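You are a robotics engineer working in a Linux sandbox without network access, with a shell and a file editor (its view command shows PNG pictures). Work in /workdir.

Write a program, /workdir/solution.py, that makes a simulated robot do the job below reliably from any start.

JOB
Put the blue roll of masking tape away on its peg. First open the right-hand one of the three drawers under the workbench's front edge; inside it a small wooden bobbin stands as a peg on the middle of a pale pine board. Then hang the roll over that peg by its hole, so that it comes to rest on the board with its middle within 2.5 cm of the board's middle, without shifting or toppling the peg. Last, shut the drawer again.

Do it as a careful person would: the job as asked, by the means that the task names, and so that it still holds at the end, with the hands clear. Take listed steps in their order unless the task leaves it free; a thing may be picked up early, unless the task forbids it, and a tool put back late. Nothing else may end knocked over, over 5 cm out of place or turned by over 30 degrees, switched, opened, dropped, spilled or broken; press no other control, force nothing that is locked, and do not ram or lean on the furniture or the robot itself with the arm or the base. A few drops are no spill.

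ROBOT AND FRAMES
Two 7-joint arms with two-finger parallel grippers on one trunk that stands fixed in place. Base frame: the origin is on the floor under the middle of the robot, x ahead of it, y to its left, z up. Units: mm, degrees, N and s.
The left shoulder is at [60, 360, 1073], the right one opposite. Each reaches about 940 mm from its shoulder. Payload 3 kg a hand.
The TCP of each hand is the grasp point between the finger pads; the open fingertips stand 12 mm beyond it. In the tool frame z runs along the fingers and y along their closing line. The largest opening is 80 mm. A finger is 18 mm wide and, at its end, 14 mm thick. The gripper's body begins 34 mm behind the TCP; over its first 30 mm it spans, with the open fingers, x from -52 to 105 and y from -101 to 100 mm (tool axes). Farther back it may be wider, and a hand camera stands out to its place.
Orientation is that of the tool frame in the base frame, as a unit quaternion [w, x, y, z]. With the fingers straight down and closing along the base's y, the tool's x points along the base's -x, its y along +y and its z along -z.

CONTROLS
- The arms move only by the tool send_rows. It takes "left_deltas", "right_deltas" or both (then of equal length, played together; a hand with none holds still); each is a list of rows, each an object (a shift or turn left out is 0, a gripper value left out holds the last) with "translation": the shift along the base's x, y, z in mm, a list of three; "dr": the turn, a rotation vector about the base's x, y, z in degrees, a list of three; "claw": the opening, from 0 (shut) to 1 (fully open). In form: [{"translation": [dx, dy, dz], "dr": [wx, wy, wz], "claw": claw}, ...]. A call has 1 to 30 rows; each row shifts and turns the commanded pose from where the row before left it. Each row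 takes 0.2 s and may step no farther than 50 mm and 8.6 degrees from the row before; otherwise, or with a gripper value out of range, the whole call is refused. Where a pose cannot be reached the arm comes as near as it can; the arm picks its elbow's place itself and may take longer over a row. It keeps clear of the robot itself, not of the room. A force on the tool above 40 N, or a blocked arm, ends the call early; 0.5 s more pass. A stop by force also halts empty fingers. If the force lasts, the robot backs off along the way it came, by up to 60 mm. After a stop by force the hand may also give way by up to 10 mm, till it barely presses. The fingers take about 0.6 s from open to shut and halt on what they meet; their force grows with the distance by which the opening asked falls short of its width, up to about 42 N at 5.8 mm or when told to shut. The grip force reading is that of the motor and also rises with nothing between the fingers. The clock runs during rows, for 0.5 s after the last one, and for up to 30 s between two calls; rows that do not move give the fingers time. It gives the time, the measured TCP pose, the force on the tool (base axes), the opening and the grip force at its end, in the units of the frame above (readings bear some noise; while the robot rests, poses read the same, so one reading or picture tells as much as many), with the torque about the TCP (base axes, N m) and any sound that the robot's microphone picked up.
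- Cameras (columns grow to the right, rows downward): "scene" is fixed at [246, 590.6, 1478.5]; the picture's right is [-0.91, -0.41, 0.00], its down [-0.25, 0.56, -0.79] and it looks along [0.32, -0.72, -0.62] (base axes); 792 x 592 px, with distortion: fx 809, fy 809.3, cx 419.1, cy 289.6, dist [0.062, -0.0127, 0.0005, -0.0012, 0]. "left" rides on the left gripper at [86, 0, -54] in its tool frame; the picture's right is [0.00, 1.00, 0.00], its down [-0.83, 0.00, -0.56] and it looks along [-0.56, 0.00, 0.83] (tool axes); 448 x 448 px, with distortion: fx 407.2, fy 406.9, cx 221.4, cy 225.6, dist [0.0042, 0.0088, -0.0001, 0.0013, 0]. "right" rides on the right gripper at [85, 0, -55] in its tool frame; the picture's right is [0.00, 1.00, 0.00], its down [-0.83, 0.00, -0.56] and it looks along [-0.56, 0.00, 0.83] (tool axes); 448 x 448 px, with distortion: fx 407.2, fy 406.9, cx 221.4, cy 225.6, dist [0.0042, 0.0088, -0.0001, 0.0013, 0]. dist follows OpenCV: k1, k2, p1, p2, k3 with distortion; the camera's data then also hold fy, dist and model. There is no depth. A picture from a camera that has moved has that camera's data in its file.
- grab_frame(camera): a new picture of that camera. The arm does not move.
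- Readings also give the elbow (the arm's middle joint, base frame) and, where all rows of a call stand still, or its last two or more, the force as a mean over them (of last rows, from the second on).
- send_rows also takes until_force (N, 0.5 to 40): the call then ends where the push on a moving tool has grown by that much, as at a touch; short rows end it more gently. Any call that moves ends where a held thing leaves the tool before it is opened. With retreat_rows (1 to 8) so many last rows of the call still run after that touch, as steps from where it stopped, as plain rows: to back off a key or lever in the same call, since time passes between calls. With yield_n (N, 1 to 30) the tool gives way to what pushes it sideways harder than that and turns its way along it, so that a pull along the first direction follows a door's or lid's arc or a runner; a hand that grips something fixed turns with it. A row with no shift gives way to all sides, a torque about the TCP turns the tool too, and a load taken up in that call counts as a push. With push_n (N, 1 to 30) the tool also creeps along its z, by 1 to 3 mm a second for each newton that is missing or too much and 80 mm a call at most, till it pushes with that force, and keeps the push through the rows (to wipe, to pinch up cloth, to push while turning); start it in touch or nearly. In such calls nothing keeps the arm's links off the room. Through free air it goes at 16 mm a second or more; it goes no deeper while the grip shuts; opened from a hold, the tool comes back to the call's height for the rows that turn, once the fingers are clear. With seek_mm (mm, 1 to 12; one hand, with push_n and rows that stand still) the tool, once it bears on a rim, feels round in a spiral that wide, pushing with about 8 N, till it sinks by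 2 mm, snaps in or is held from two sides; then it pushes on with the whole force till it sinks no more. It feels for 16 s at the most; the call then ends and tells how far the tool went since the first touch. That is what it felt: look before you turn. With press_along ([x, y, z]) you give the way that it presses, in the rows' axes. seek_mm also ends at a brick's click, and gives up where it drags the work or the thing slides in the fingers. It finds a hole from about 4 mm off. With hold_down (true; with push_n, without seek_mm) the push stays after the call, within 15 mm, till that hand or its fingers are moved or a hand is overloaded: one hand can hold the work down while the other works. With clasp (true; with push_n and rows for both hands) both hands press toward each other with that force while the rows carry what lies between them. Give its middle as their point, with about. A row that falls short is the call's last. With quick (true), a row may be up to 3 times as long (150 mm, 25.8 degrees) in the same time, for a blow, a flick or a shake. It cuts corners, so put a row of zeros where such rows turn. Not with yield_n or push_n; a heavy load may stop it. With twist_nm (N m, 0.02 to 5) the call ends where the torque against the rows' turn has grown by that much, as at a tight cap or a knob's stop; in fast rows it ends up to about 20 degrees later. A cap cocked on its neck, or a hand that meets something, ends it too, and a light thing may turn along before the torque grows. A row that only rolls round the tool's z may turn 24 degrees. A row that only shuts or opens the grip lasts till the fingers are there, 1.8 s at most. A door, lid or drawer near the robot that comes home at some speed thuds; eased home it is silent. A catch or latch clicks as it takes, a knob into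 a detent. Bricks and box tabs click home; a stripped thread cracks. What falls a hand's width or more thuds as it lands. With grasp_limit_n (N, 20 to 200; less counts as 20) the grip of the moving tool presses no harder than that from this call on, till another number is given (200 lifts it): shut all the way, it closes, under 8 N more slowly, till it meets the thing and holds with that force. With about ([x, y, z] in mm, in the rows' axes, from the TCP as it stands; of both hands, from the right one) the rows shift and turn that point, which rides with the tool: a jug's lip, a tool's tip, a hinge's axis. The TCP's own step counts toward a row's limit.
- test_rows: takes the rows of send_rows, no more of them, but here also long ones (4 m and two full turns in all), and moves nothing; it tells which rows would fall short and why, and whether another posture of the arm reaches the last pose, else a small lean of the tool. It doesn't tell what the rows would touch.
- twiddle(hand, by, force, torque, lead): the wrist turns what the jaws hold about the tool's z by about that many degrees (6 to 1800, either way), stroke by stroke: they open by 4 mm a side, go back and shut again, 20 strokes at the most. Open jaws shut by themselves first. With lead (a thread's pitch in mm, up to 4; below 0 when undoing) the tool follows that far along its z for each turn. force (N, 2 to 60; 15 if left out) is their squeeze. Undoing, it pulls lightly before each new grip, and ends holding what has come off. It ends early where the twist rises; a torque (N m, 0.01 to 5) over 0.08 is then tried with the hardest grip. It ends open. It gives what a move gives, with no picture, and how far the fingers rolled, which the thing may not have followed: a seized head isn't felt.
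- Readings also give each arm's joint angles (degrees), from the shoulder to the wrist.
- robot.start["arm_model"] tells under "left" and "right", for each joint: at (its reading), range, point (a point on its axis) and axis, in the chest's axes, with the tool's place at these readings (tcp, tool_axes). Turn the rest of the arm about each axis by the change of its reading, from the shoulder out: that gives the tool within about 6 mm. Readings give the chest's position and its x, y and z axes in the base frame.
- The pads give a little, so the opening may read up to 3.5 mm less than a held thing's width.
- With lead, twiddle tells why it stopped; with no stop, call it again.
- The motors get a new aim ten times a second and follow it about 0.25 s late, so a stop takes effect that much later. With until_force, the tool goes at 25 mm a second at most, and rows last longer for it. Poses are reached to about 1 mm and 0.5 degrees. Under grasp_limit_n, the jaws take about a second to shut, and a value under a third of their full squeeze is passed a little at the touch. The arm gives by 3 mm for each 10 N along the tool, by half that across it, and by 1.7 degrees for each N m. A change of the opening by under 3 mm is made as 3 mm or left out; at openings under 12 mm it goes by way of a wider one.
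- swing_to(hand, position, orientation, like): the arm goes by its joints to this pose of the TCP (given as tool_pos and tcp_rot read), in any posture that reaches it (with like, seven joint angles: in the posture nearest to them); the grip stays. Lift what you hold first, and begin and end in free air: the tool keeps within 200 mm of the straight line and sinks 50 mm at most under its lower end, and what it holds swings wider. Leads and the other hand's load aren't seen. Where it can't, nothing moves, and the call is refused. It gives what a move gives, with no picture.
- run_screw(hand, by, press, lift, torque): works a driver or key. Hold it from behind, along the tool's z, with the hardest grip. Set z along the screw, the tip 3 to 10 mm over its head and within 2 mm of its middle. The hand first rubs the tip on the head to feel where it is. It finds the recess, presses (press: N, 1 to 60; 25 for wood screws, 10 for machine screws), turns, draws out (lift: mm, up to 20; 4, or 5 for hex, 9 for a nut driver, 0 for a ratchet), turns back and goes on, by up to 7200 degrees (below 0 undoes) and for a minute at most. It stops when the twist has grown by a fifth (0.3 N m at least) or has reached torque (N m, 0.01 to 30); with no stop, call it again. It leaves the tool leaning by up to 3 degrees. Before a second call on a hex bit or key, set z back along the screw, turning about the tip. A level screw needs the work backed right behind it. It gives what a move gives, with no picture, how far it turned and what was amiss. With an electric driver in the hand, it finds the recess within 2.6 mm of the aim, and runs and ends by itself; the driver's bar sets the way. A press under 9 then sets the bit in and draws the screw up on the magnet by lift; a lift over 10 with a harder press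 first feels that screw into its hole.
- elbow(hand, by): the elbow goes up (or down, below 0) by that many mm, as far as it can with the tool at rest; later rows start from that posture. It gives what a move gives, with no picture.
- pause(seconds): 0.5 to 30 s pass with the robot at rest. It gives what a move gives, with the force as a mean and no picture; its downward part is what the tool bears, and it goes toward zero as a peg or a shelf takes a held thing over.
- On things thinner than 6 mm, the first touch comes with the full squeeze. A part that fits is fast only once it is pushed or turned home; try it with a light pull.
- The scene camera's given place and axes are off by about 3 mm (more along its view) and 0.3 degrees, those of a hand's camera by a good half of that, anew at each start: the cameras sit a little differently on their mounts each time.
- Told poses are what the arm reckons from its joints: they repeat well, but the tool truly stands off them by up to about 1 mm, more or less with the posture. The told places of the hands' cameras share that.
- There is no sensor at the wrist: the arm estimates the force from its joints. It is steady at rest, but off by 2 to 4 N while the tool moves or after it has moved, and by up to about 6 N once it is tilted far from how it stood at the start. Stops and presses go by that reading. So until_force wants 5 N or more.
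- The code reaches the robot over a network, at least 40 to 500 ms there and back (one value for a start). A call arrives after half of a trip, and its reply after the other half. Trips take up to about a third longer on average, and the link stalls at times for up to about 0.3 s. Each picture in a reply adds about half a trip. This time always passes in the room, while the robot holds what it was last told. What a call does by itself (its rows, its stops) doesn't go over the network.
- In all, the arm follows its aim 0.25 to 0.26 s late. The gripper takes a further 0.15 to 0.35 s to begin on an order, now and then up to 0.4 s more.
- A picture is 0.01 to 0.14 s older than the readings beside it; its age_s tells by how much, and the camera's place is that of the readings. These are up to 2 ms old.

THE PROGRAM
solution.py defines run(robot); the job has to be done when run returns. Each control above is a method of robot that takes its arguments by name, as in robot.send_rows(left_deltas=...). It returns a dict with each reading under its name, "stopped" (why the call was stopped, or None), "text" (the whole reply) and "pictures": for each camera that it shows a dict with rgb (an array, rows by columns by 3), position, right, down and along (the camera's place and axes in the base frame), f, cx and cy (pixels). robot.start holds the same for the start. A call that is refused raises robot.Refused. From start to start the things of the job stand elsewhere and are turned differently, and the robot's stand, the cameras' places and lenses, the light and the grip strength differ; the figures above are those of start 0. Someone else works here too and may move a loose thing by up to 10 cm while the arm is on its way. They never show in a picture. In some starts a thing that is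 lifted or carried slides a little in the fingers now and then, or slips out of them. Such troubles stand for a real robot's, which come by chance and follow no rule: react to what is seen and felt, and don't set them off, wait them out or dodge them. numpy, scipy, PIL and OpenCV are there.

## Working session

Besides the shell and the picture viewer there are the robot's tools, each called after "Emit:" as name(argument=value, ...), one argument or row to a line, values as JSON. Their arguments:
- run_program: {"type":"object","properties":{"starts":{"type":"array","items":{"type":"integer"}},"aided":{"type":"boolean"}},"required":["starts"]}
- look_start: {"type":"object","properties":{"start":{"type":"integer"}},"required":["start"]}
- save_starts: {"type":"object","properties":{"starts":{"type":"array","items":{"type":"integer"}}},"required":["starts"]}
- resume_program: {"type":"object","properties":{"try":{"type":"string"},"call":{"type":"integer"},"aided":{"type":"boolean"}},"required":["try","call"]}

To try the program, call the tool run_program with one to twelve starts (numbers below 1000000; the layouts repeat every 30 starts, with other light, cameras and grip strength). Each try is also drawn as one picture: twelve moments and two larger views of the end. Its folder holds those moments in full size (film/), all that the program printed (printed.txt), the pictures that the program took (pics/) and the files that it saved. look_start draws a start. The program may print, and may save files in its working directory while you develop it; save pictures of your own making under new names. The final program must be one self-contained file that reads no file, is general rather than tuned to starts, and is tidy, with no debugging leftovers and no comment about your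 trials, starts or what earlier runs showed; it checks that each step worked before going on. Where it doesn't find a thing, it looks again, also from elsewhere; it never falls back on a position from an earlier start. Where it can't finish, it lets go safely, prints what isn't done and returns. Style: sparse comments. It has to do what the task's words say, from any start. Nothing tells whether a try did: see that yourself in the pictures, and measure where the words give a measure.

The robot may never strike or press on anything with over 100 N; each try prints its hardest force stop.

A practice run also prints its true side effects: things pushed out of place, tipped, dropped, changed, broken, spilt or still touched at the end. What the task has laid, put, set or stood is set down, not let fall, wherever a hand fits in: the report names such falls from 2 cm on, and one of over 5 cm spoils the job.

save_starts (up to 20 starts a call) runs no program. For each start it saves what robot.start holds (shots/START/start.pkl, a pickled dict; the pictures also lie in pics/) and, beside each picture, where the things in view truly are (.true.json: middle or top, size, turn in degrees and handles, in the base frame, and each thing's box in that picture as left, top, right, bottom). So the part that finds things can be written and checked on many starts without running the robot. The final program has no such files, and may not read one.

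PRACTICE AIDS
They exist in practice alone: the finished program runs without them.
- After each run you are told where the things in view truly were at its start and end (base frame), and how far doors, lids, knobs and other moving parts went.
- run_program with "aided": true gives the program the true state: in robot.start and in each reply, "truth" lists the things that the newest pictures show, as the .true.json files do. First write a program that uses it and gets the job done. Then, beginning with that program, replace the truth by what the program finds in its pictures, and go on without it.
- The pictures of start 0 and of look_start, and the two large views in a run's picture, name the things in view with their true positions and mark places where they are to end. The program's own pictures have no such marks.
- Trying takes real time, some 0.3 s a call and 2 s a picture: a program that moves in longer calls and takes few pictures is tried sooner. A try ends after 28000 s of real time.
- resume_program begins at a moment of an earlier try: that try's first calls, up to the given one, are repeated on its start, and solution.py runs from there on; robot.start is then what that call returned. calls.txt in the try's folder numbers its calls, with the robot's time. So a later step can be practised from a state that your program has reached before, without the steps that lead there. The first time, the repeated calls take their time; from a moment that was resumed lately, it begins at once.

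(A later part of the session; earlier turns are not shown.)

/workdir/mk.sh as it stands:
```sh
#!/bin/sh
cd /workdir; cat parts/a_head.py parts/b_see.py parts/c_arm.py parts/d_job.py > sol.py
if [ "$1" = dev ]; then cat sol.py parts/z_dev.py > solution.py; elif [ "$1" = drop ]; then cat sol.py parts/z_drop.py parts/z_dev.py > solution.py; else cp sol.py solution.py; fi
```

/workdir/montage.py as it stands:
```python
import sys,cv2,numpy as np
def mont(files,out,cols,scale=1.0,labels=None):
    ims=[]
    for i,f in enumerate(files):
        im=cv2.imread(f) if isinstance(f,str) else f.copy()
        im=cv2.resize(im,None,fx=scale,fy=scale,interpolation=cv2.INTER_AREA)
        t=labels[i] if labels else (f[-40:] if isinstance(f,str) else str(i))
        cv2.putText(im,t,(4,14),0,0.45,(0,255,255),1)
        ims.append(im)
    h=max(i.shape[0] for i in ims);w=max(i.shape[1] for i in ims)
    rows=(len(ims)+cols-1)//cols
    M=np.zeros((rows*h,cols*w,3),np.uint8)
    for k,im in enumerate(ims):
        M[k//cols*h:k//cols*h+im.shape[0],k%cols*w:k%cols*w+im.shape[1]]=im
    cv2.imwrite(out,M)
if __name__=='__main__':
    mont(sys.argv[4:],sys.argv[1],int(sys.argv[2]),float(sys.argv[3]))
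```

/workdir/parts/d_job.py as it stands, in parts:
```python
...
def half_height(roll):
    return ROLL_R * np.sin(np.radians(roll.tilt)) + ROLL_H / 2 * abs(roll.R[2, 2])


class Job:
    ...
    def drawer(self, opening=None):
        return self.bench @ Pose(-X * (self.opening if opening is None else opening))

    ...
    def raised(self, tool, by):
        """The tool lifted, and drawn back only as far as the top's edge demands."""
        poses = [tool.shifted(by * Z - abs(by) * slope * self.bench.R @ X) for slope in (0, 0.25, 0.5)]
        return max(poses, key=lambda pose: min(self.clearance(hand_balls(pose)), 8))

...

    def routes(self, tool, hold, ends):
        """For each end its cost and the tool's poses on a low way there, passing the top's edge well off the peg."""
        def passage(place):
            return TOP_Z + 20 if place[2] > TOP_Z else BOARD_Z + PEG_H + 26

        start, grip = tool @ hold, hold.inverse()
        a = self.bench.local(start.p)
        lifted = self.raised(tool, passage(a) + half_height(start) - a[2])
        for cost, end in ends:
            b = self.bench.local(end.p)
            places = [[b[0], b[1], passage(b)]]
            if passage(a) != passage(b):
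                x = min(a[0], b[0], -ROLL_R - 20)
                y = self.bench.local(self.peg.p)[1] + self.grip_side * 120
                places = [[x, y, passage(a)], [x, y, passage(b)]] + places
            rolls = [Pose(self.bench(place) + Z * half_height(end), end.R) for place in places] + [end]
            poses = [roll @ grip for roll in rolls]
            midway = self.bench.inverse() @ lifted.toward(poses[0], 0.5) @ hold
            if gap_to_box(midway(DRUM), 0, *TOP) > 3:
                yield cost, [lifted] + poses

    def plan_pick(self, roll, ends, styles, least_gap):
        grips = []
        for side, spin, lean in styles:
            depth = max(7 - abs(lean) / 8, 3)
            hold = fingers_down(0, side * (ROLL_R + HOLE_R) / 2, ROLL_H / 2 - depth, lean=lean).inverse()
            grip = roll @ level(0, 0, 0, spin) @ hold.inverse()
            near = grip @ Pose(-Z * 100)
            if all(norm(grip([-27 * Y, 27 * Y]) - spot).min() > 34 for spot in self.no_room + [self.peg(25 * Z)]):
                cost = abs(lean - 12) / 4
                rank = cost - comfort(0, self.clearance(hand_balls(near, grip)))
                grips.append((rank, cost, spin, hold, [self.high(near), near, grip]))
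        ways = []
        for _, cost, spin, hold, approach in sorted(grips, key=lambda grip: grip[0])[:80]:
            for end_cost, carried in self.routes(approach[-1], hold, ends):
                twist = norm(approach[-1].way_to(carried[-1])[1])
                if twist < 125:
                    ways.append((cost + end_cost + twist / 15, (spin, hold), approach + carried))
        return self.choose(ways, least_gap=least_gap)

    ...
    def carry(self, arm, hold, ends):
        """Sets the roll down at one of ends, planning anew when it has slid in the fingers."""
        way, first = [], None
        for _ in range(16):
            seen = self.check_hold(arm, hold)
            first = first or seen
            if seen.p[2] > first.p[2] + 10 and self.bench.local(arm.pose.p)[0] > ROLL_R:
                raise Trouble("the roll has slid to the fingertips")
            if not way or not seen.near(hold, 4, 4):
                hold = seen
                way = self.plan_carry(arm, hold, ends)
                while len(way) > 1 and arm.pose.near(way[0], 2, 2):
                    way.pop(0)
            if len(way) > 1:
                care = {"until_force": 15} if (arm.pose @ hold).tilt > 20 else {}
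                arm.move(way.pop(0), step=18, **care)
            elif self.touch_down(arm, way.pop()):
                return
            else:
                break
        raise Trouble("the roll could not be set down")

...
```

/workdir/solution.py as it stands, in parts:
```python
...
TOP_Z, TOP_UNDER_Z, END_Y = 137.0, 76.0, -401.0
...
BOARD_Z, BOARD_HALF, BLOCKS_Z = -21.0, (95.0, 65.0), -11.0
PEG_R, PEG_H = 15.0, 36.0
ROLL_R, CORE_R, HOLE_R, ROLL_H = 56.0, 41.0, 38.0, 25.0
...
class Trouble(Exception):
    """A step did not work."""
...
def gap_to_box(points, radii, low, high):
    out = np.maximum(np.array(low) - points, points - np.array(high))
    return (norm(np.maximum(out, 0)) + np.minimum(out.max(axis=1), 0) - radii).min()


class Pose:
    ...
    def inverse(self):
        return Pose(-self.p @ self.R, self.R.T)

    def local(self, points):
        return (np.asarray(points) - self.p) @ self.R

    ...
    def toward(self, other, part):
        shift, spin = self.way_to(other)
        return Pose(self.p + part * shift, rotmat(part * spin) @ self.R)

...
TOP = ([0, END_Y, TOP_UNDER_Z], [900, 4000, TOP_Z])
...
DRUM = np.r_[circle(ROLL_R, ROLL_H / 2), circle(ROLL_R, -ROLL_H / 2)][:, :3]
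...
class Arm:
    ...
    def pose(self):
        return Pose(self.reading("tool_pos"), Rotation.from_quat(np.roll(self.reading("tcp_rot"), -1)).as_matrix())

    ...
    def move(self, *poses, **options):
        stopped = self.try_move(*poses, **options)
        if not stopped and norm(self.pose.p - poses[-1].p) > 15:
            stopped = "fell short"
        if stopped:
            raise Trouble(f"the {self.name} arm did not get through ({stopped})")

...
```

Emit:
run_program(
  starts=[180,181,182,183,184,185,186,187,188,189,190,191],
)

```text
start 180: the program ran to its end; ended at 227 s after 120 calls; force stops 0; side effects: none; picture: runs/021_start180/film.png
truly, at the start (base frame, mm): right bench drawer middle [787.0, 122.0, 703.0], slid to 0.0 (shut 0.0, open 359.0); masking tape middle [758.0, 250.0, 863.0], turned -172.0 degrees; walnut peg middle [879.0, 443.0, 901.0], slid to 0.0 (shut 0.0, open 22.0)
truly, at the end (base frame, mm): right bench drawer middle [787.0, 122.0, 703.0], slid to -0.0 (shut 0.0, open 359.0); masking tape middle [854.0, 26.0, 704.0], turned -174.0 degrees; pine shelf blank middle [854.0, 16.0, 679.0], turned 3.0 degrees; beech bobbin middle [854.0, 16.0, 709.0], turned -87.0 degrees
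truly, parts that move: right bench drawer slides from 0 (shut) to 359 (open) mm: 0 at the start, 0 to 357.5 on the way, -0 at the end; walnut peg slides from 0 (shut) to 22 (open) mm: 0 at the start, 0 to 0 on the way, 0 at the end; second screw thread slides from 0 (shut) to 12 (open) mm: 0 at the start, 0 to 0 on the way, 0 at the end; second brass screw turns from 0 (shut) to 2160 (open) degrees: 0 at the start, 0 to 0 on the way, 0 at the end; screw thread slides from 0 (shut) to 12 (open) mm: 0 at the start, 0 to 0 on the way, 0 at the end; brass screw turns from 0 (shut) to 2160 (open) degrees: 0 at the start, 0 to 0 on the way, 0 at the end
The roll hangs on its peg and the drawer is shut.

start 181: the program ran to its end; ended at 263 s after 143 calls; force stops 0; side effects: none; picture: runs/021_start181/film.png
truly, at the start (base frame, mm): right bench drawer middle [780.0, 41.0, 717.0], slid to 0.0 (shut 0.0, open 359.0); masking tape middle [735.0, -73.0, 877.0], turned -99.0 degrees; second brass screw middle [932.0, 173.0, 920.0], turned to 0.0 degrees (shut 0.0, open 2160.0); second screw thread middle [932.0, 173.0, 913.0], slid to 0.0 (shut 0.0, open 12.0)
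truly, at the end (base frame, mm): right bench drawer middle [780.0, 41.0, 717.0], slid to -0.0 (shut 0.0, open 359.0); masking tape middle [822.0, -57.0, 718.0], turned -103.0 degrees; pine shelf blank middle [819.0, -68.0, 693.0], turned 1.0 degrees; beech bobbin middle [819.0, -68.0, 724.0], turned -89.0 degrees
truly, parts that move: right bench drawer slides from 0 (shut) to 359 (open) mm: 0 at the start, 0 to 357.9 on the way, -0 at the end; second brass screw turns from 0 (shut) to 2160 (open) degrees: 0 at the start, 0 to 0 on the way, 0 at the end; second screw thread slides from 0 (shut) to 12 (open) mm: 0 at the start, 0 to 0 on the way, 0 at the end; screw thread slides from 0 (shut) to 12 (open) mm: 0 at the start, 0 to 0 on the way, 0 at the end; brass screw turns from 0 (shut) to 2160 (open) degrees: 0 at the start, 0 to 0 on the way, 0 at the end
Looking for the roll again: the roll is no longer where it was.
The roll hangs on its peg and the drawer is shut.

start 182: the program ran to its end; ended at 206 s after 119 calls; force stops 0; side effects: none; picture: runs/021_start182/film.png
truly, at the start (base frame, mm): right bench drawer middle [766.0, 277.0, 714.0], slid to 0.0 (shut 0.0, open 359.0); masking tape middle [740.0, 201.0, 874.0], turned -174.0 degrees; walnut peg middle [615.0, 575.0, 912.0], slid to 0.0 (shut 0.0, open 22.0); brass screw middle [735.0, 522.0, 917.0], turned to 0.0 degrees (shut 0.0, open 2160.0); screw thread middle [735.0, 522.0, 909.0], slid to 0.0 (shut 0.0, open 12.0); second brass screw middle [781.0, 478.0, 917.0], turned to 0.0 degrees (shut 0.0, open 2160.0); second screw thread middle [781.0, 478.0, 909.0], slid to 0.0 (shut 0.0, open 12.0); brass hinge leaf middle [760.0, 502.0, 905.0], turned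 -44.0 degrees; oak frame rail middle [575.0, 613.0, 881.0], turned -44.0 degrees; hinge board middle [758.0, 500.0, 881.0], turned -44.0 degrees
truly, at the end (base frame, mm): right bench drawer middle [766.0, 277.0, 714.0], slid to -0.0 (shut 0.0, open 359.0); masking tape middle [858.0, 231.0, 715.0], turned -179.0 degrees; pine shelf blank middle [866.0, 223.0, 690.0], turned 46.0 degrees; beech bobbin middle [866.0, 223.0, 720.0], turned -44.0 degrees; walnut peg middle [615.0, 575.0, 912.0], slid to 0.0 (shut 0.0, open 22.0); oak frame rail middle [575.0, 613.0, 881.0], turned -44.0 degrees; second wire nail middle [498.0, 749.0, 924.0], slid to 0.0 (shut 0.0, open 22.0); crate slat middle [462.0, 784.0, 902.0], turned -44.0 degrees; oak stile middle [650.0, 611.0, 881.0], turned -44.0 degrees; wire nail middle [426.0, 818.0, 924.0], slid to 0.0 (shut 0.0, open 22.0); crate end middle [462.0, 784.0, 879.0], turned -44.0 degrees; brass screw middle [735.0, 522.0, 917.0], turned to 0.0 degrees (shut 0.0, open 2160.0); brass hinge leaf middle [760.0, 502.0, 905.0], turned -44.0 degrees; middle bench drawer middle [405.0, 623.0, 714.0], slid to 0.0 (shut 0.0, open 359.0); hinge board middle [758.0, 500.0, 881.0], turned -44.0 degrees; second brass screw middle [781.0, 478.0, 917.0], turned to 0.0 degrees (shut 0.0, open 2160.0)
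truly, parts that move: right bench drawer slides from 0 (shut) to 359 (open) mm: 0 at the start, 0 to 356.6 on the way, -0 at the end; walnut peg slides from 0 (shut) to 22 (open) mm: 0 at the start, 0 to 0 on the way, 0 at the end; brass screw turns from 0 (shut) to 2160 (open) degrees: 0 at the start, 0 to 0 on the way, 0 at the end; screw thread slides from 0 (shut) to 12 (open) mm: 0 at the start, 0 to 0 on the way, 0 at the end; second brass screw turns from 0 (shut) to 2160 (open) degrees: 0 at the start, 0 to 0 on the way, 0 at the end; second screw thread slides from 0 (shut) to 12 (open) mm: 0 at the start, 0 to 0 on the way, 0 at the end; second wire nail slides from 0 (shut) to 22 (open) mm: 0 at the start, 0 to 0 on the way, 0 at the end; wire nail slides from 0 (shut) to 22 (open) mm: 0 at the start, 0 to 0 on the way, 0 at the end
The roll hangs on its peg and the drawer is shut.

start 183: the program ran to its end; ended at 215 s after 119 calls; force stops 0; side effects: none; picture: runs/021_start183/film.png
truly, at the start (base frame, mm): right bench drawer middle [844.0, 26.0, 715.0], slid to 0.0 (shut 0.0, open 359.0); masking tape middle [786.0, 271.0, 875.0], turned 11.0 degrees
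truly, at the end (base frame, mm): right bench drawer middle [844.0, 26.0, 715.0], slid to -0.0 (shut 0.0, open 359.0); masking tape middle [906.0, -77.0, 716.0], turned -3.0 degrees; pine shelf blank middle [906.0, -88.0, 691.0], turned -4.0 degrees; beech bobbin middle [906.0, -88.0, 721.0], turned -94.0 degrees
truly, parts that move: right bench drawer slides from 0 (shut) to 359 (open) mm: 0 at the start, 0 to 357.8 on the way, -0 at the end; second screw thread slides from 0 (shut) to 12 (open) mm: 0 at the start, 0 to 0 on the way, 0 at the end; second brass screw turns from 0 (shut) to 2160 (open) degrees: 0 at the start, 0 to 0 on the way, 0 at the end; screw thread slides from 0 (shut) to 12 (open) mm: 0 at the start, 0 to 0 on the way, 0 at the end; brass screw turns from 0 (shut) to 2160 (open) degrees: 0 at the start, 0 to 0 on the way, 0 at the end; middle bench drawer slides from 0 (shut) to 359 (open) mm: 0 at the start, 0 to 0 on the way, 0 at the end; walnut peg slides from 0 (shut) to 22 (open) mm: 0 at the start, 0 to 0 on the way, 0 at the end
The roll hangs on its peg and the drawer is shut.

start 184: the program ran to its end; ended at 214 s after 124 calls; force stops 0; side effects: none; picture: runs/021_start184/film.png
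truly, at the start (base frame, mm): right bench drawer middle [943.0, -60.0, 721.0], slid to 0.0 (shut 0.0, open 359.0); masking tape middle [865.0, -5.0, 881.0], turned -57.0 degrees
truly, at the end (base frame, mm): right bench drawer middle [943.0, -60.0, 721.0], slid to -0.0 (shut 0.0, open 359.0); masking tape middle [1046.0, -158.0, 722.0], turned -42.0 degrees; pine shelf blank middle [1047.0, -170.0, 697.0], turned 0.0 degrees; beech bobbin middle [1047.0, -170.0, 727.0], turned -90.0 degrees
truly, parts that move: right bench drawer slides from 0 (shut) to 359 (open) mm: 0 at the start, 0 to 357.3 on the way, -0 at the end; second screw thread slides from 0 (shut) to 12 (open) mm: 0 at the start, 0 to 0 on the way, 0 at the end; second brass screw turns from 0 (shut) to 2160 (open) degrees: 0 at the start, 0 to 0 on the way, 0 at the end; screw thread slides from 0 (shut) to 12 (open) mm: 0 at the start, 0 to 0 on the way, 0 at the end; brass screw turns from 0 (shut) to 2160 (open) degrees: 0 at the start, 0 to 0 on the way, 0 at the end; walnut peg slides from 0 (shut) to 22 (open) mm: 0 at the start, 0 to 0 on the way, 0 at the end
The roll hangs on its peg and the drawer is shut.

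start 185: the program ran to its end; ended at 234 s after 120 calls; force stops 0; side effects: none; picture: runs/021_start185/film.png
truly, at the start (base frame, mm): right bench drawer middle [838.0, -45.0, 711.0], slid to 0.0 (shut 0.0, open 359.0); masking tape middle [658.0, -205.0, 871.0], turned 158.0 degrees
truly, at the end (base frame, mm): right bench drawer middle [838.0, -45.0, 711.0], slid to -0.0 (shut 0.0, open 359.0); masking tape middle [814.0, -143.0, 712.0], turned 155.0 degrees; pine shelf blank middle [812.0, -153.0, 687.0], turned -6.0 degrees; beech bobbin middle [812.0, -153.0, 718.0], turned -96.0 degrees
truly, parts that move: right bench drawer slides from 0 (shut) to 359 (open) mm: 0 at the start, 0 to 357.4 on the way, -0 at the end; second screw thread slides from 0 (shut) to 12 (open) mm: 0 at the start, 0 to 0 on the way, 0 at the end; screw thread slides from 0 (shut) to 12 (open) mm: 0 at the start, 0 to 0 on the way, 0 at the end
The roll hangs on its peg and the drawer is shut.

start 186: the program ran to its end; ended at 238 s after 119 calls; force stops 0; side effects: none; picture: runs/021_start186/film.png
truly, at the start (base frame, mm): right bench drawer middle [776.0, 108.0, 714.0], slid to 0.0 (shut 0.0, open 359.0); masking tape middle [686.0, 342.0, 874.0], turned -26.0 degrees; walnut peg middle [855.0, 432.0, 912.0], slid to 0.0 (shut 0.0, open 22.0); oak frame rail middle [850.0, 487.0, 881.0], turned -84.0 degrees; brass screw middle [912.0, 314.0, 917.0], turned to 0.0 degrees (shut 0.0, open 2160.0); screw thread middle [912.0, 314.0, 909.0], slid to 0.0 (shut 0.0, open 12.0); second brass screw middle [918.0, 251.0, 917.0], turned to 0.0 degrees (shut 0.0, open 2160.0); second screw thread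 middle [918.0, 251.0, 909.0], slid to 0.0 (shut 0.0, open 12.0); brass hinge leaf middle [918.0, 283.0, 905.0], turned -84.0 degrees; hinge board middle [915.0, 282.0, 881.0], turned -84.0 degrees; oak stile middle [905.0, 437.0, 881.0], turned -84.0 degrees
truly, at the end (base frame, mm): right bench drawer middle [776.0, 108.0, 714.0], slid to -0.0 (shut 0.0, open 359.0); masking tape middle [887.0, 17.0, 715.0], turned -19.0 degrees; pine shelf blank middle [899.0, 10.0, 690.0], turned 6.0 degrees; beech bobbin middle [899.0, 10.0, 720.0], turned -84.0 degrees
truly, parts that move: right bench drawer slides from 0 (shut) to 359 (open) mm: 0 at the start, 0 to 357.8 on the way, -0 at the end; walnut peg slides from 0 (shut) to 22 (open) mm: 0 at the start, 0 to 0 on the way, 0 at the end; brass screw turns from 0 (shut) to 2160 (open) degrees: 0 at the start, 0 to 0 on the way, 0 at the end; screw thread slides from 0 (shut) to 12 (open) mm: 0 at the start, 0 to 0 on the way, 0 at the end; second brass screw turns from 0 (shut) to 2160 (open) degrees: 0 at the start, 0 to 0 on the way, 0 at the end; second screw thread slides from 0 (shut) to 12 (open) mm: 0 at the start, 0 to 0 on the way, 0 at the end; middle bench drawer slides from 0 (shut) to 359 (open) mm: 0 at the start, 0 to 0 on the way, 0 at the end
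The roll hangs on its peg and the drawer is shut.

start 187: the program ran to its end; ended at 214 s after 123 calls; force stops 0; side effects: none; picture: runs/021_start187/film.png
truly, at the start (base frame, mm): right bench drawer middle [737.0, -133.0, 712.0], slid to 0.0 (shut 0.0, open 359.0); masking tape middle [626.0, -257.0, 872.0], turned -150.0 degrees; pencilled beech rail middle [664.0, -461.0, 872.0], turned -48.0 degrees; cherry panel middle [801.0, -315.0, 869.0], turned -133.0 degrees; beech drilling block middle [847.0, -507.0, 905.0], turned -132.0 degrees; sanding block middle [941.0, -374.0, 875.0], turned -131.0 degrees; second brass screw middle [937.0, -156.0, 915.0], turned to 0.0 degrees (shut 0.0, open 2160.0); second screw thread middle [937.0, -156.0, 908.0], slid to 0.0 (shut 0.0, open 12.0)
truly, at the end (base frame, mm): right bench drawer middle [737.0, -133.0, 712.0], slid to -0.0 (shut 0.0, open 359.0); masking tape middle [686.0, -222.0, 713.0], turned -151.0 degrees; pine shelf blank middle [679.0, -232.0, 688.0], turned -46.0 degrees
truly, parts that move: right bench drawer slides from 0 (shut) to 359 (open) mm: 0 at the start, 0 to 358.8 on the way, -0 at the end; second brass screw turns from 0 (shut) to 2160 (open) degrees: 0 at the start, 0 to 0 on the way, 0 at the end; second screw thread slides from 0 (shut) to 12 (open) mm: 0 at the start, 0 to 0 on the way, 0 at the end; brass screw turns from 0 (shut) to 2160 (open) degrees: 0 at the start, 0 to 0 on the way, 0 at the end; screw thread slides from 0 (shut) to 12 (open) mm: 0 at the start, 0 to 0 on the way, 0 at the end; walnut peg slides from 0 (shut) to 22 (open) mm: 0 at the start, 0 to 0 on the way, 0 at the end
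The roll hangs on its peg and the drawer is shut.

start 188: the program ran to its end; ended at 317 s after 171 calls; force stops 0; side effects: masking tape tipped; picture: runs/021_start188/film.png
truly, at the start (base frame, mm): right bench drawer middle [815.0, 102.0, 711.0], slid to 0.0 (shut 0.0, open 359.0); masking tape middle [833.0, -17.0, 871.0], turned 1.0 degrees; walnut peg middle [895.0, 426.0, 909.0], slid to 0.0 (shut 0.0, open 22.0)
truly, at the end (base frame, mm): right bench drawer middle [815.0, 102.0, 711.0], slid to -0.0 (shut 0.0, open 359.0); masking tape middle [900.0, 11.0, 712.0], turned -145.0 degrees; pine shelf blank middle [901.0, 0.0, 687.0], turned 5.0 degrees; beech bobbin middle [901.0, 0.0, 717.0], turned -85.0 degrees
truly, parts that move: right bench drawer slides from 0 (shut) to 359 (open) mm: 0 at the start, 0 to 358.8 on the way, -0 at the end; walnut peg slides from 0 (shut) to 22 (open) mm: 0 at the start, 0 to 0 on the way, 0 at the end; second screw thread slides from 0 (shut) to 12 (open) mm: 0 at the start, 0 to 0 on the way, 0 at the end; second brass screw turns from 0 (shut) to 2160 (open) degrees: 0 at the start, 0 to 0 on the way, 0 at the end; screw thread slides from 0 (shut) to 12 (open) mm: 0 at the start, 0 to 0 on the way, 0 at the end; brass screw turns from 0 (shut) to 2160 (open) degrees: 0 at the start, 0 to 0 on the way, 0 at the end
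Looking for the roll again: the right arm did not get through (stopped in row 10 (right hand): the held thing left the tool).
Looking for the roll again: the right arm did not get through (stopped in row 10 (right hand): the held thing left the tool).
The roll hangs on its peg and the drawer is shut.

start 189: the program ran to its end; ended at 270 s after 148 calls; force stops 0; side effects: none; picture: runs/021_start189/film.png
truly, at the start (base frame, mm): right bench drawer middle [978.0, 61.0, 705.0], slid to 0.0 (shut 0.0, open 359.0); masking tape middle [815.0, -124.0, 865.0], turned 157.0 degrees
truly, at the end (base frame, mm): right bench drawer middle [978.0, 61.0, 705.0], slid to -0.0 (shut 0.0, open 359.0); masking tape middle [1097.0, -51.0, 706.0], turned -151.0 degrees; pine shelf blank middle [1112.0, -55.0, 681.0], turned -3.0 degrees; beech bobbin middle [1112.0, -55.0, 711.0], turned -93.0 degrees
truly, parts that move: right bench drawer slides from 0 (shut) to 359 (open) mm: 0 at the start, 0 to 351.8 on the way, -0 at the end
The roll hangs on its peg and the drawer is shut.

start 190: the program ran to its end; ended at 210 s after 120 calls; force stops 0; side effects: none; picture: runs/021_start190/film.png
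truly, at the start (base frame, mm): right bench drawer middle [825.0, 35.0, 718.0], slid to 0.0 (shut 0.0, open 359.0); masking tape middle [753.0, 116.0, 878.0], turned -16.0 degrees
truly, at the end (base frame, mm): right bench drawer middle [825.0, 35.0, 718.0], slid to -0.0 (shut 0.0, open 359.0); masking tape middle [927.0, -67.0, 719.0], turned 4.0 degrees; pine shelf blank middle [928.0, -78.0, 694.0], turned -2.0 degrees; beech bobbin middle [928.0, -78.0, 725.0], turned -92.0 degrees
truly, parts that move: right bench drawer slides from 0 (shut) to 359 (open) mm: 0 at the start, 0 to 358.8 on the way, -0 at the end; second screw thread slides from 0 (shut) to 12 (open) mm: 0 at the start, 0 to 0 on the way, 0 at the end; screw thread slides from 0 (shut) to 12 (open) mm: 0 at the start, 0 to 0 on the way, 0 at the end; walnut peg slides from 0 (shut) to 22 (open) mm: 0 at the start, 0 to 0 on the way, 0 at the end; second brass screw turns from 0 (shut) to 2160 (open) degrees: 0 at the start, 0 to 0 on the way, 0 at the end; brass screw turns from 0 (shut) to 2160 (open) degrees: 0 at the start, 0 to 0 on the way, 0 at the end; middle bench drawer slides from 0 (shut) to 359 (open) mm: 0 at the start, 0 to 0 on the way, 0 at the end
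The roll hangs on its peg and the drawer is shut.

start 191: the program ran to its end; ended at 205 s after 120 calls; force stops 0; side effects: none; picture: runs/021_start191/film.png
truly, at the start (base frame, mm): right bench drawer middle [871.0, 22.0, 713.0], slid to 0.0 (shut 0.0, open 359.0); masking tape middle [755.0, 74.0, 873.0], turned 63.0 degrees
truly, at the end (base frame, mm): right bench drawer middle [871.0, 22.0, 713.0], slid to -0.0 (shut 0.0, open 359.0); masking tape middle [980.0, -76.0, 714.0], turned 66.0 degrees; pine shelf blank middle [982.0, -88.0, 689.0], turned 0.0 degrees; beech bobbin middle [982.0, -88.0, 720.0], turned -90.0 degrees
truly, parts that move: right bench drawer slides from 0 (shut) to 359 (open) mm: 0 at the start, 0 to 358.8 on the way, -0 at the end; second screw thread slides from 0 (shut) to 12 (open) mm: 0 at the start, 0 to 0 on the way, 0 at the end; screw thread slides from 0 (shut) to 12 (open) mm: 0 at the start, 0 to 0 on the way, 0 at the end; brass screw turns from 0 (shut) to 2160 (open) degrees: 0 at the start, 0 to 0 on the way, 0 at the end; second brass screw turns from 0 (shut) to 2160 (open) degrees: 0 at the start, 0 to 0 on the way, 0 at the end
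The roll hangs on its peg and the drawer is shut.
```

View /workdir/runs/021_start188/film.png

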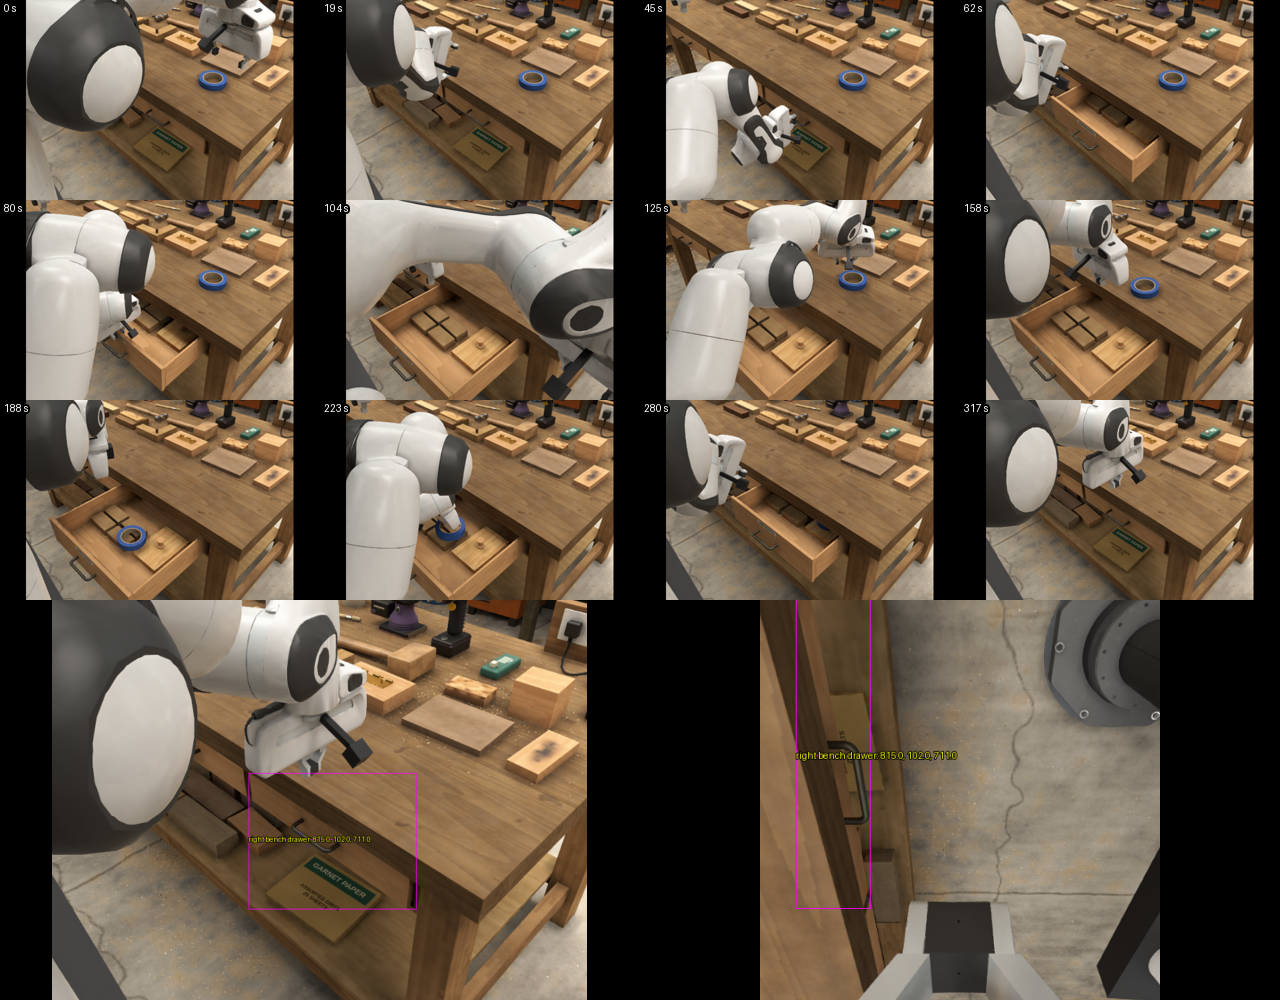

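```bash
cd /workdir && ls runs/021_start188 runs/021_start188/pics | head -100; sed -n 50,150p runs/021_start188/calls.txt | cut -c1-200; cat endpics.py
```

```text
runs/021_start188:
calls.txt
film
film.png
pics
printed.txt
solution.py

runs/021_start188/pics:
000_left.json
000_left.png
000_right.json
000_right.png
000_scene.json
000_scene.png
003_left.json
003_left.png
004_right.json
004_right.png
010_right.json
010_right.png
065_right.json
065_right.png
070_left.json
070_left.png
071_scene.json
071_scene.png
074_left.json
074_left.png
079_right.json
079_right.png
086_right.json
086_right.png
088_right.json
088_right.png
092_right.json
092_right.png
094_right.json
094_right.png
101_right.json
101_right.png
106_right.json
106_right.png
109_right.json
109_right.png
115_right.json
115_right.png
117_right.json
117_right.png
121_right.json
121_right.png
123_right.json
123_right.png
130_right.json
130_right.png
135_right.json
135_right.png
139_right.json
139_right.png
144_right.json
144_right.png
150_right.json
150_right.png
152_right.json
152_right.png
155_right.json
155_right.png
158_right.json
158_right.png
160_right.json
160_right.png
169_right.json
169_right.png
206_right.json
206_right.png
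50 96.4 s grab_frame
51 99.1 s swing_to
52 101.9 s swing_to
53 103.0 s send_rows
54 103.3 s grab_frame
55 104.2 s grab_frame
56 105.8 s swing_to
57 107.0 s send_rows
58 107.3 s grab_frame
59 111.0 s swing_to
60 113.9 s swing_to
61 115.5 s send_rows
62 115.9 s grab_frame
63 118.1 s send_rows
64 121.7 s swing_to
65 123.1 s send_rows
66 124.9 s send_rows
67 125.3 s grab_frame
68 127.0 s send_rows
69 127.3 s grab_frame
70 130.2 s send_rows
71 131.9 s send_rows
72 132.2 s grab_frame
73 133.7 s send_rows
74 134.0 s grab_frame
75 137.1 s send_rows
76 138.1 s send_rows
77 140.1 s send_rows
78 142.3 s swing_to
79 143.9 s send_rows
80 144.3 s grab_frame
81 146.4 s send_rows
82 149.3 s swing_to
83 151.3 s send_rows
84 151.6 s grab_frame
85 154.0 s swing_to
86 155.7 s send_rows
87 156.0 s grab_frame
88 158.2 s send_rows
89 161.3 s swing_to
90 162.8 s send_rows
91 164.2 s send_rows
92 164.6 s grab_frame
93 166.2 s send_rows
94 166.5 s grab_frame
95 169.4 s send_rows
96 171.2 s send_rows
97 171.5 s grab_frame
98 173.0 s send_rows
99 173.3 s grab_frame
100 176.2 s send_rows
101 177.2 s send_rows
102 179.2 s send_rows
103 181.1 s swing_to
104 182.8 s send_rows
105 183.1 s grab_frame
106 185.3 s send_rows
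107 188.2 s swing_to
108 189.8 s send_rows
109 190.1 s grab_frame
110 192.3 s send_rows
111 194.6 s swing_to
112 196.2 s send_rows
113 196.5 s grab_frame
114 198.7 s send_rows
115 201.1 s swing_to
116 202.7 s send_rows
117 203.0 s grab_frame
118 205.2 s send_rows
119 208.4 s swing_to
120 210.1 s send_rows
121 212.7 s send_rows
122 213.0 s grab_frame
123 215.1 s send_rows
124 215.5 s grab_frame
125 218.8 s send_rows
126 220.6 s send_rows
127 221.0 s grab_frame
128 223.4 s send_rows
129 223.7 s grab_frame
130 226.0 s send_rows
131 226.3 s grab_frame
132 230.2 s send_rows
133 233.2 s send_rows
134 234.6 s send_rows
135 236.9 s send_rows
136 239.9 s send_rows
137 241.9 s swing_to
138 243.5 s send_rows
139 243.8 s grab_frame
140 246.0 s send_rows
141 248.9 s swing_to
142 250.7 s send_rows
143 253.0 s send_rows
144 255.4 s send_rows
145 256.8 s send_rows
146 258.0 s send_rows
147 259.5 s send_rows
148 261.0 s send_rows
149 262.5 s send_rows
150 264.7 s send_rows
import glob,sys,cv2
from montage import mont
ims=[];lab=[]
for r in sorted(glob.glob(sys.argv[1])):
    P=sorted(glob.glob(r+'/pics/*.png'));ims.append(cv2.imread(P[-2]));lab.append(r.split('_')[-1])
mont(ims,'v/a.png',4,0.7,lab)
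```

```bash
cd /workdir && python3 endpics.py 'runs/021*' && python3 - <<'E'
import cv2
from montage import mont
n=['088','092','094','109','117','121','123','130','150','152','155','169']
mont([cv2.imread(f'runs/021_start188/pics/{k}_right.png') for k in n],'v/b.png',4,0.7,n)
E
```

```text
(no output)
```

View /workdir/v/a.png

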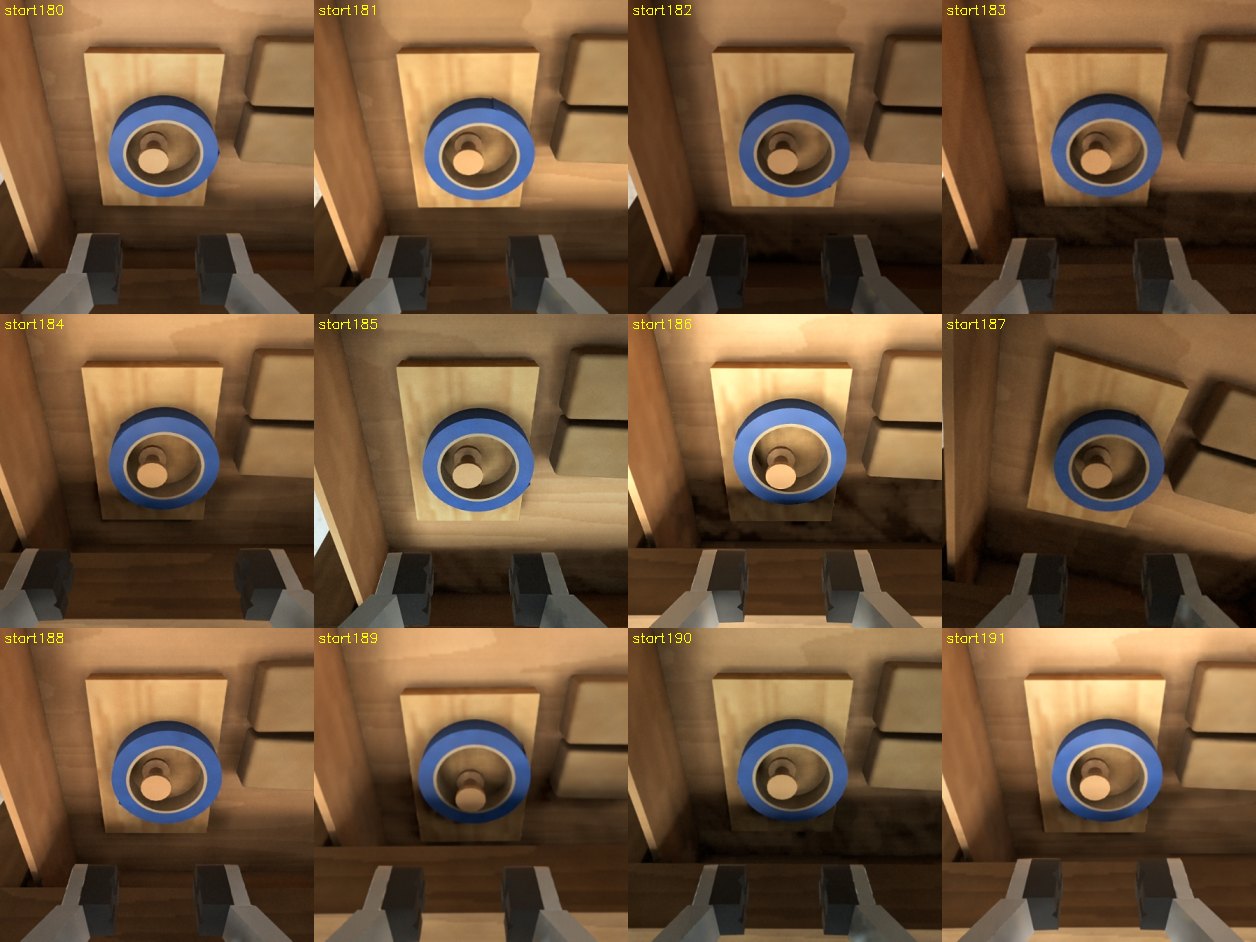

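View /workdir/v/b.png

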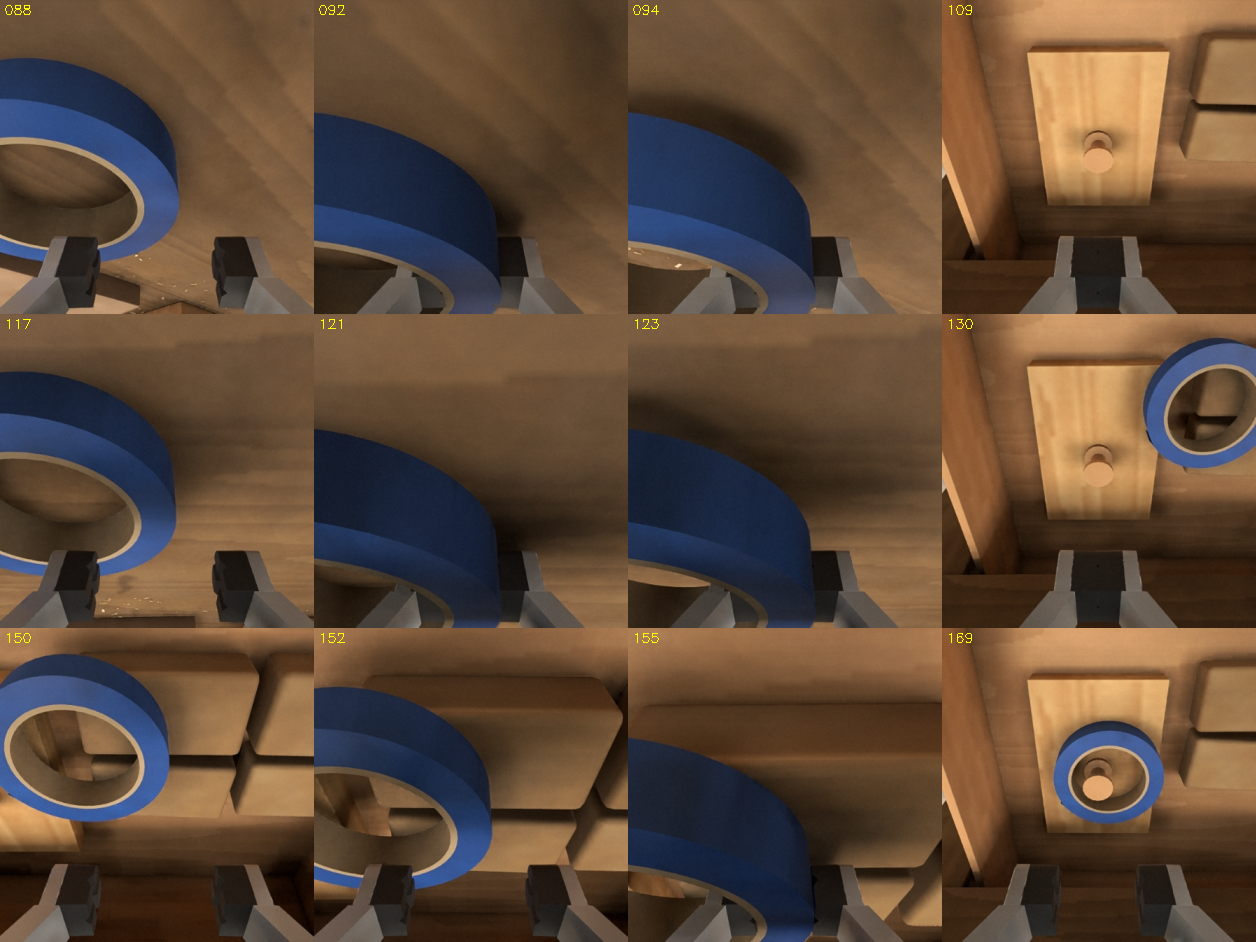

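```bash
cd /workdir && cp solution.py final_v2.py && cp parts/d_job.py parts/d_job5.py && python3 - <<'E'
s=open('parts/d_job.py').read()
old=s[s.index('    def routes(self'):s.index('    def plan_pick')]
new='''    def routes(self, tool, hold, ends):
        """For each end its cost and the tool's poses on a low way there, square over the top's edge and off the peg."""
        def passage(place):
            return upper if place[2] > TOP_Z else lower

        upper, lower = TOP_Z + 20, BOARD_Z + PEG_H + 26
        start, grip = tool @ hold, hold.inverse()
        a = self.bench.local(start.p)
        lifted = self.raised(tool, passage(a) + half_height(start) - a[2])
        for cost, end in ends:
            b = self.bench.local(end.p)
            places = [[b[0], b[1], passage(b)]]
            if passage(a) != passage(b):
                x = min(a[0], b[0], -ROLL_R - 20)
                y = self.bench.local(self.peg.p)[1] + self.grip_side * 120
                descent = [[ROLL_R, y, upper], [x, y, upper], [x, y, lower]]
                places = (descent if passage(a) == upper else descent[::-1]) + places
            rolls = [Pose(self.bench(place) + Z * half_height(end), end.R) for place in places] + [end]
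            poses = [roll @ grip for roll in rolls]
            midway = self.bench.inverse() @ lifted.toward(poses[0], 0.5) @ hold
            if gap_to_box(midway(DRUM), 0, *TOP) > 3:
                yield cost, [lifted] + poses

'''
s=s.replace(old,new)
s=s.replace('''self.bench.local(arm.pose.p)[0] > ROLL_R:
                raise Trouble("the roll has slid''','''self.bench.local(arm.pose.p)[2] > TOP_Z:
                raise Trouble("the roll has slid''')
s=s.replace('''                care = {"until_force": 15} if (arm.pose @ hold).tilt > 20 else {}
                arm.move(way.pop(0), step=18, **care)
''','''                x, _, z = self.bench.local(way[0](hold.p))
                legs = 2 if x < 0 and z > TOP_Z else 1  # No halt high over the drawer.
                care = {"until_force": 15} if (arm.pose @ hold).tilt > 20 else {}
                arm.move(*way[:legs], step=26, **care)
                del way[:legs]
''')
open('parts/d_job.py','w').write(s)
E
diff parts/d_job5.py parts/d_job.py; ./mk.sh; awk 'length>120' solution.py; cat tplan.py | head -70; cat mk.sh
```

```text
359c359
<         """For each end its cost and the tool's poses on a low way there, passing the top's edge well off the peg."""
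---
>         """For each end its cost and the tool's poses on a low way there, square over the top's edge and off the peg."""
361c361
<             return TOP_Z + 20 if place[2] > TOP_Z else BOARD_Z + PEG_H + 26
---
>             return upper if place[2] > TOP_Z else lower
362a363
>         upper, lower = TOP_Z + 20, BOARD_Z + PEG_H + 26
372c373,374
<                 places = [[x, y, passage(a)], [x, y, passage(b)]] + places
---
>                 descent = [[ROLL_R, y, upper], [x, y, upper], [x, y, lower]]
>                 places = (descent if passage(a) == upper else descent[::-1]) + places
450c452
<             if seen.p[2] > first.p[2] + 10 and self.bench.local(arm.pose.p)[0] > ROLL_R:
---
>             if seen.p[2] > first.p[2] + 10 and self.bench.local(arm.pose.p)[2] > TOP_Z:
457a460,461
>                 x, _, z = self.bench.local(way[0](hold.p))
>                 legs = 2 if x < 0 and z > TOP_Z else 1  # No halt high over the drawer.
459c463,464
<                 arm.move(way.pop(0), step=18, **care)
---
>                 arm.move(*way[:legs], step=26, **care)
>                 del way[:legs]
import geo,time,types,sys
from sol import *
pegx=float(sys.argv[1])
for s in (map(int,sys.argv[2:]) if sys.argv[2:] else range(30)):
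    d,T=geo.load(s);h,R,a=geo.frame(T)
    j=Job(types.SimpleNamespace(start=d));j.bench=level(*h,a);j.opening=357
    j.peg=j.drawer()@Pose([pegx,-110,BOARD_Z]);t=time.time()
    roll=Pose(T['masking tape']['centre'],j.bench.R).at_height(h[2]+TOP_Z+12.5)
    try:
        arm,q,(spin,hold)=j.plan_pick(roll,j.on_peg(),product([1],range(-90,91,15),(0,12,22,28,33)),7)
        t=time.time()-t
        g=roll@level(0,0,0,spin)@hold.inverse();P=arm.follow(q,[g@Pose(-Z*100),g])
        arm.readings.update({arm.name+'_joint angles':P[-1],arm.name+'_tool_pos':g.p,arm.name+'_tcp_rot':np.roll(Rotation.from_matrix(g.R).as_quat(),1)})
        w=j.plan_carry(arm,hold,j.on_peg());P2=arm.follow(P[-1],w)
        print(s,round(a),arm.name,'spin',spin,'lean %.0f'%(180-hold.tilt),'end yaw %.0f'%(w[-1].yaw-a),j.peg.local((w[-1]@hold).p),'slack %.0f %.0f gap %.0f %.0f'%(arm.slack(P),arm.slack(P2),j.clearance(np.vstack([arm.balls(x) for x in P]),357),j.clearance(np.vstack([arm.balls(x) for x in P2]),357)),'t %.1f'%t,end=' ')
        for nm,poses,arms in [('peg',j.over(j.peg),[arm])]+[('dr',p,None) for p in j.over_drawer()]+[('top%d'%y,[j.bench @ fingers_down(-80, y, HIGH_Z + 60, yaw, 10) for yaw in (0, -20, 20)],None) for y in (0,-220,220,440)]+[('op%d'%x,[j.bench @ fingers_down(x, -s * y, HIGH_Z, 90 * s) for s in (1, -1)],None) for x, y in ((-175, 170), (-230, 140), (-130, 200))]:
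            try: j.choose([(3*i,p,[j.high(p),p]) for i,p in enumerate(poses)],arms)
            except Trouble: print('no',nm,end=' ')
        print()
    except Trouble as e: print(s,'FAIL',e,'t %.1f'%(time.time()-t))
#!/bin/sh
cd /workdir; cat parts/a_head.py parts/b_see.py parts/c_arm.py parts/d_job.py > sol.py
if [ "$1" = dev ]; then cat sol.py parts/z_dev.py > solution.py; elif [ "$1" = drop ]; then cat sol.py parts/z_drop.py parts/z_dev.py > solution.py; else cp sol.py solution.py; fi
```

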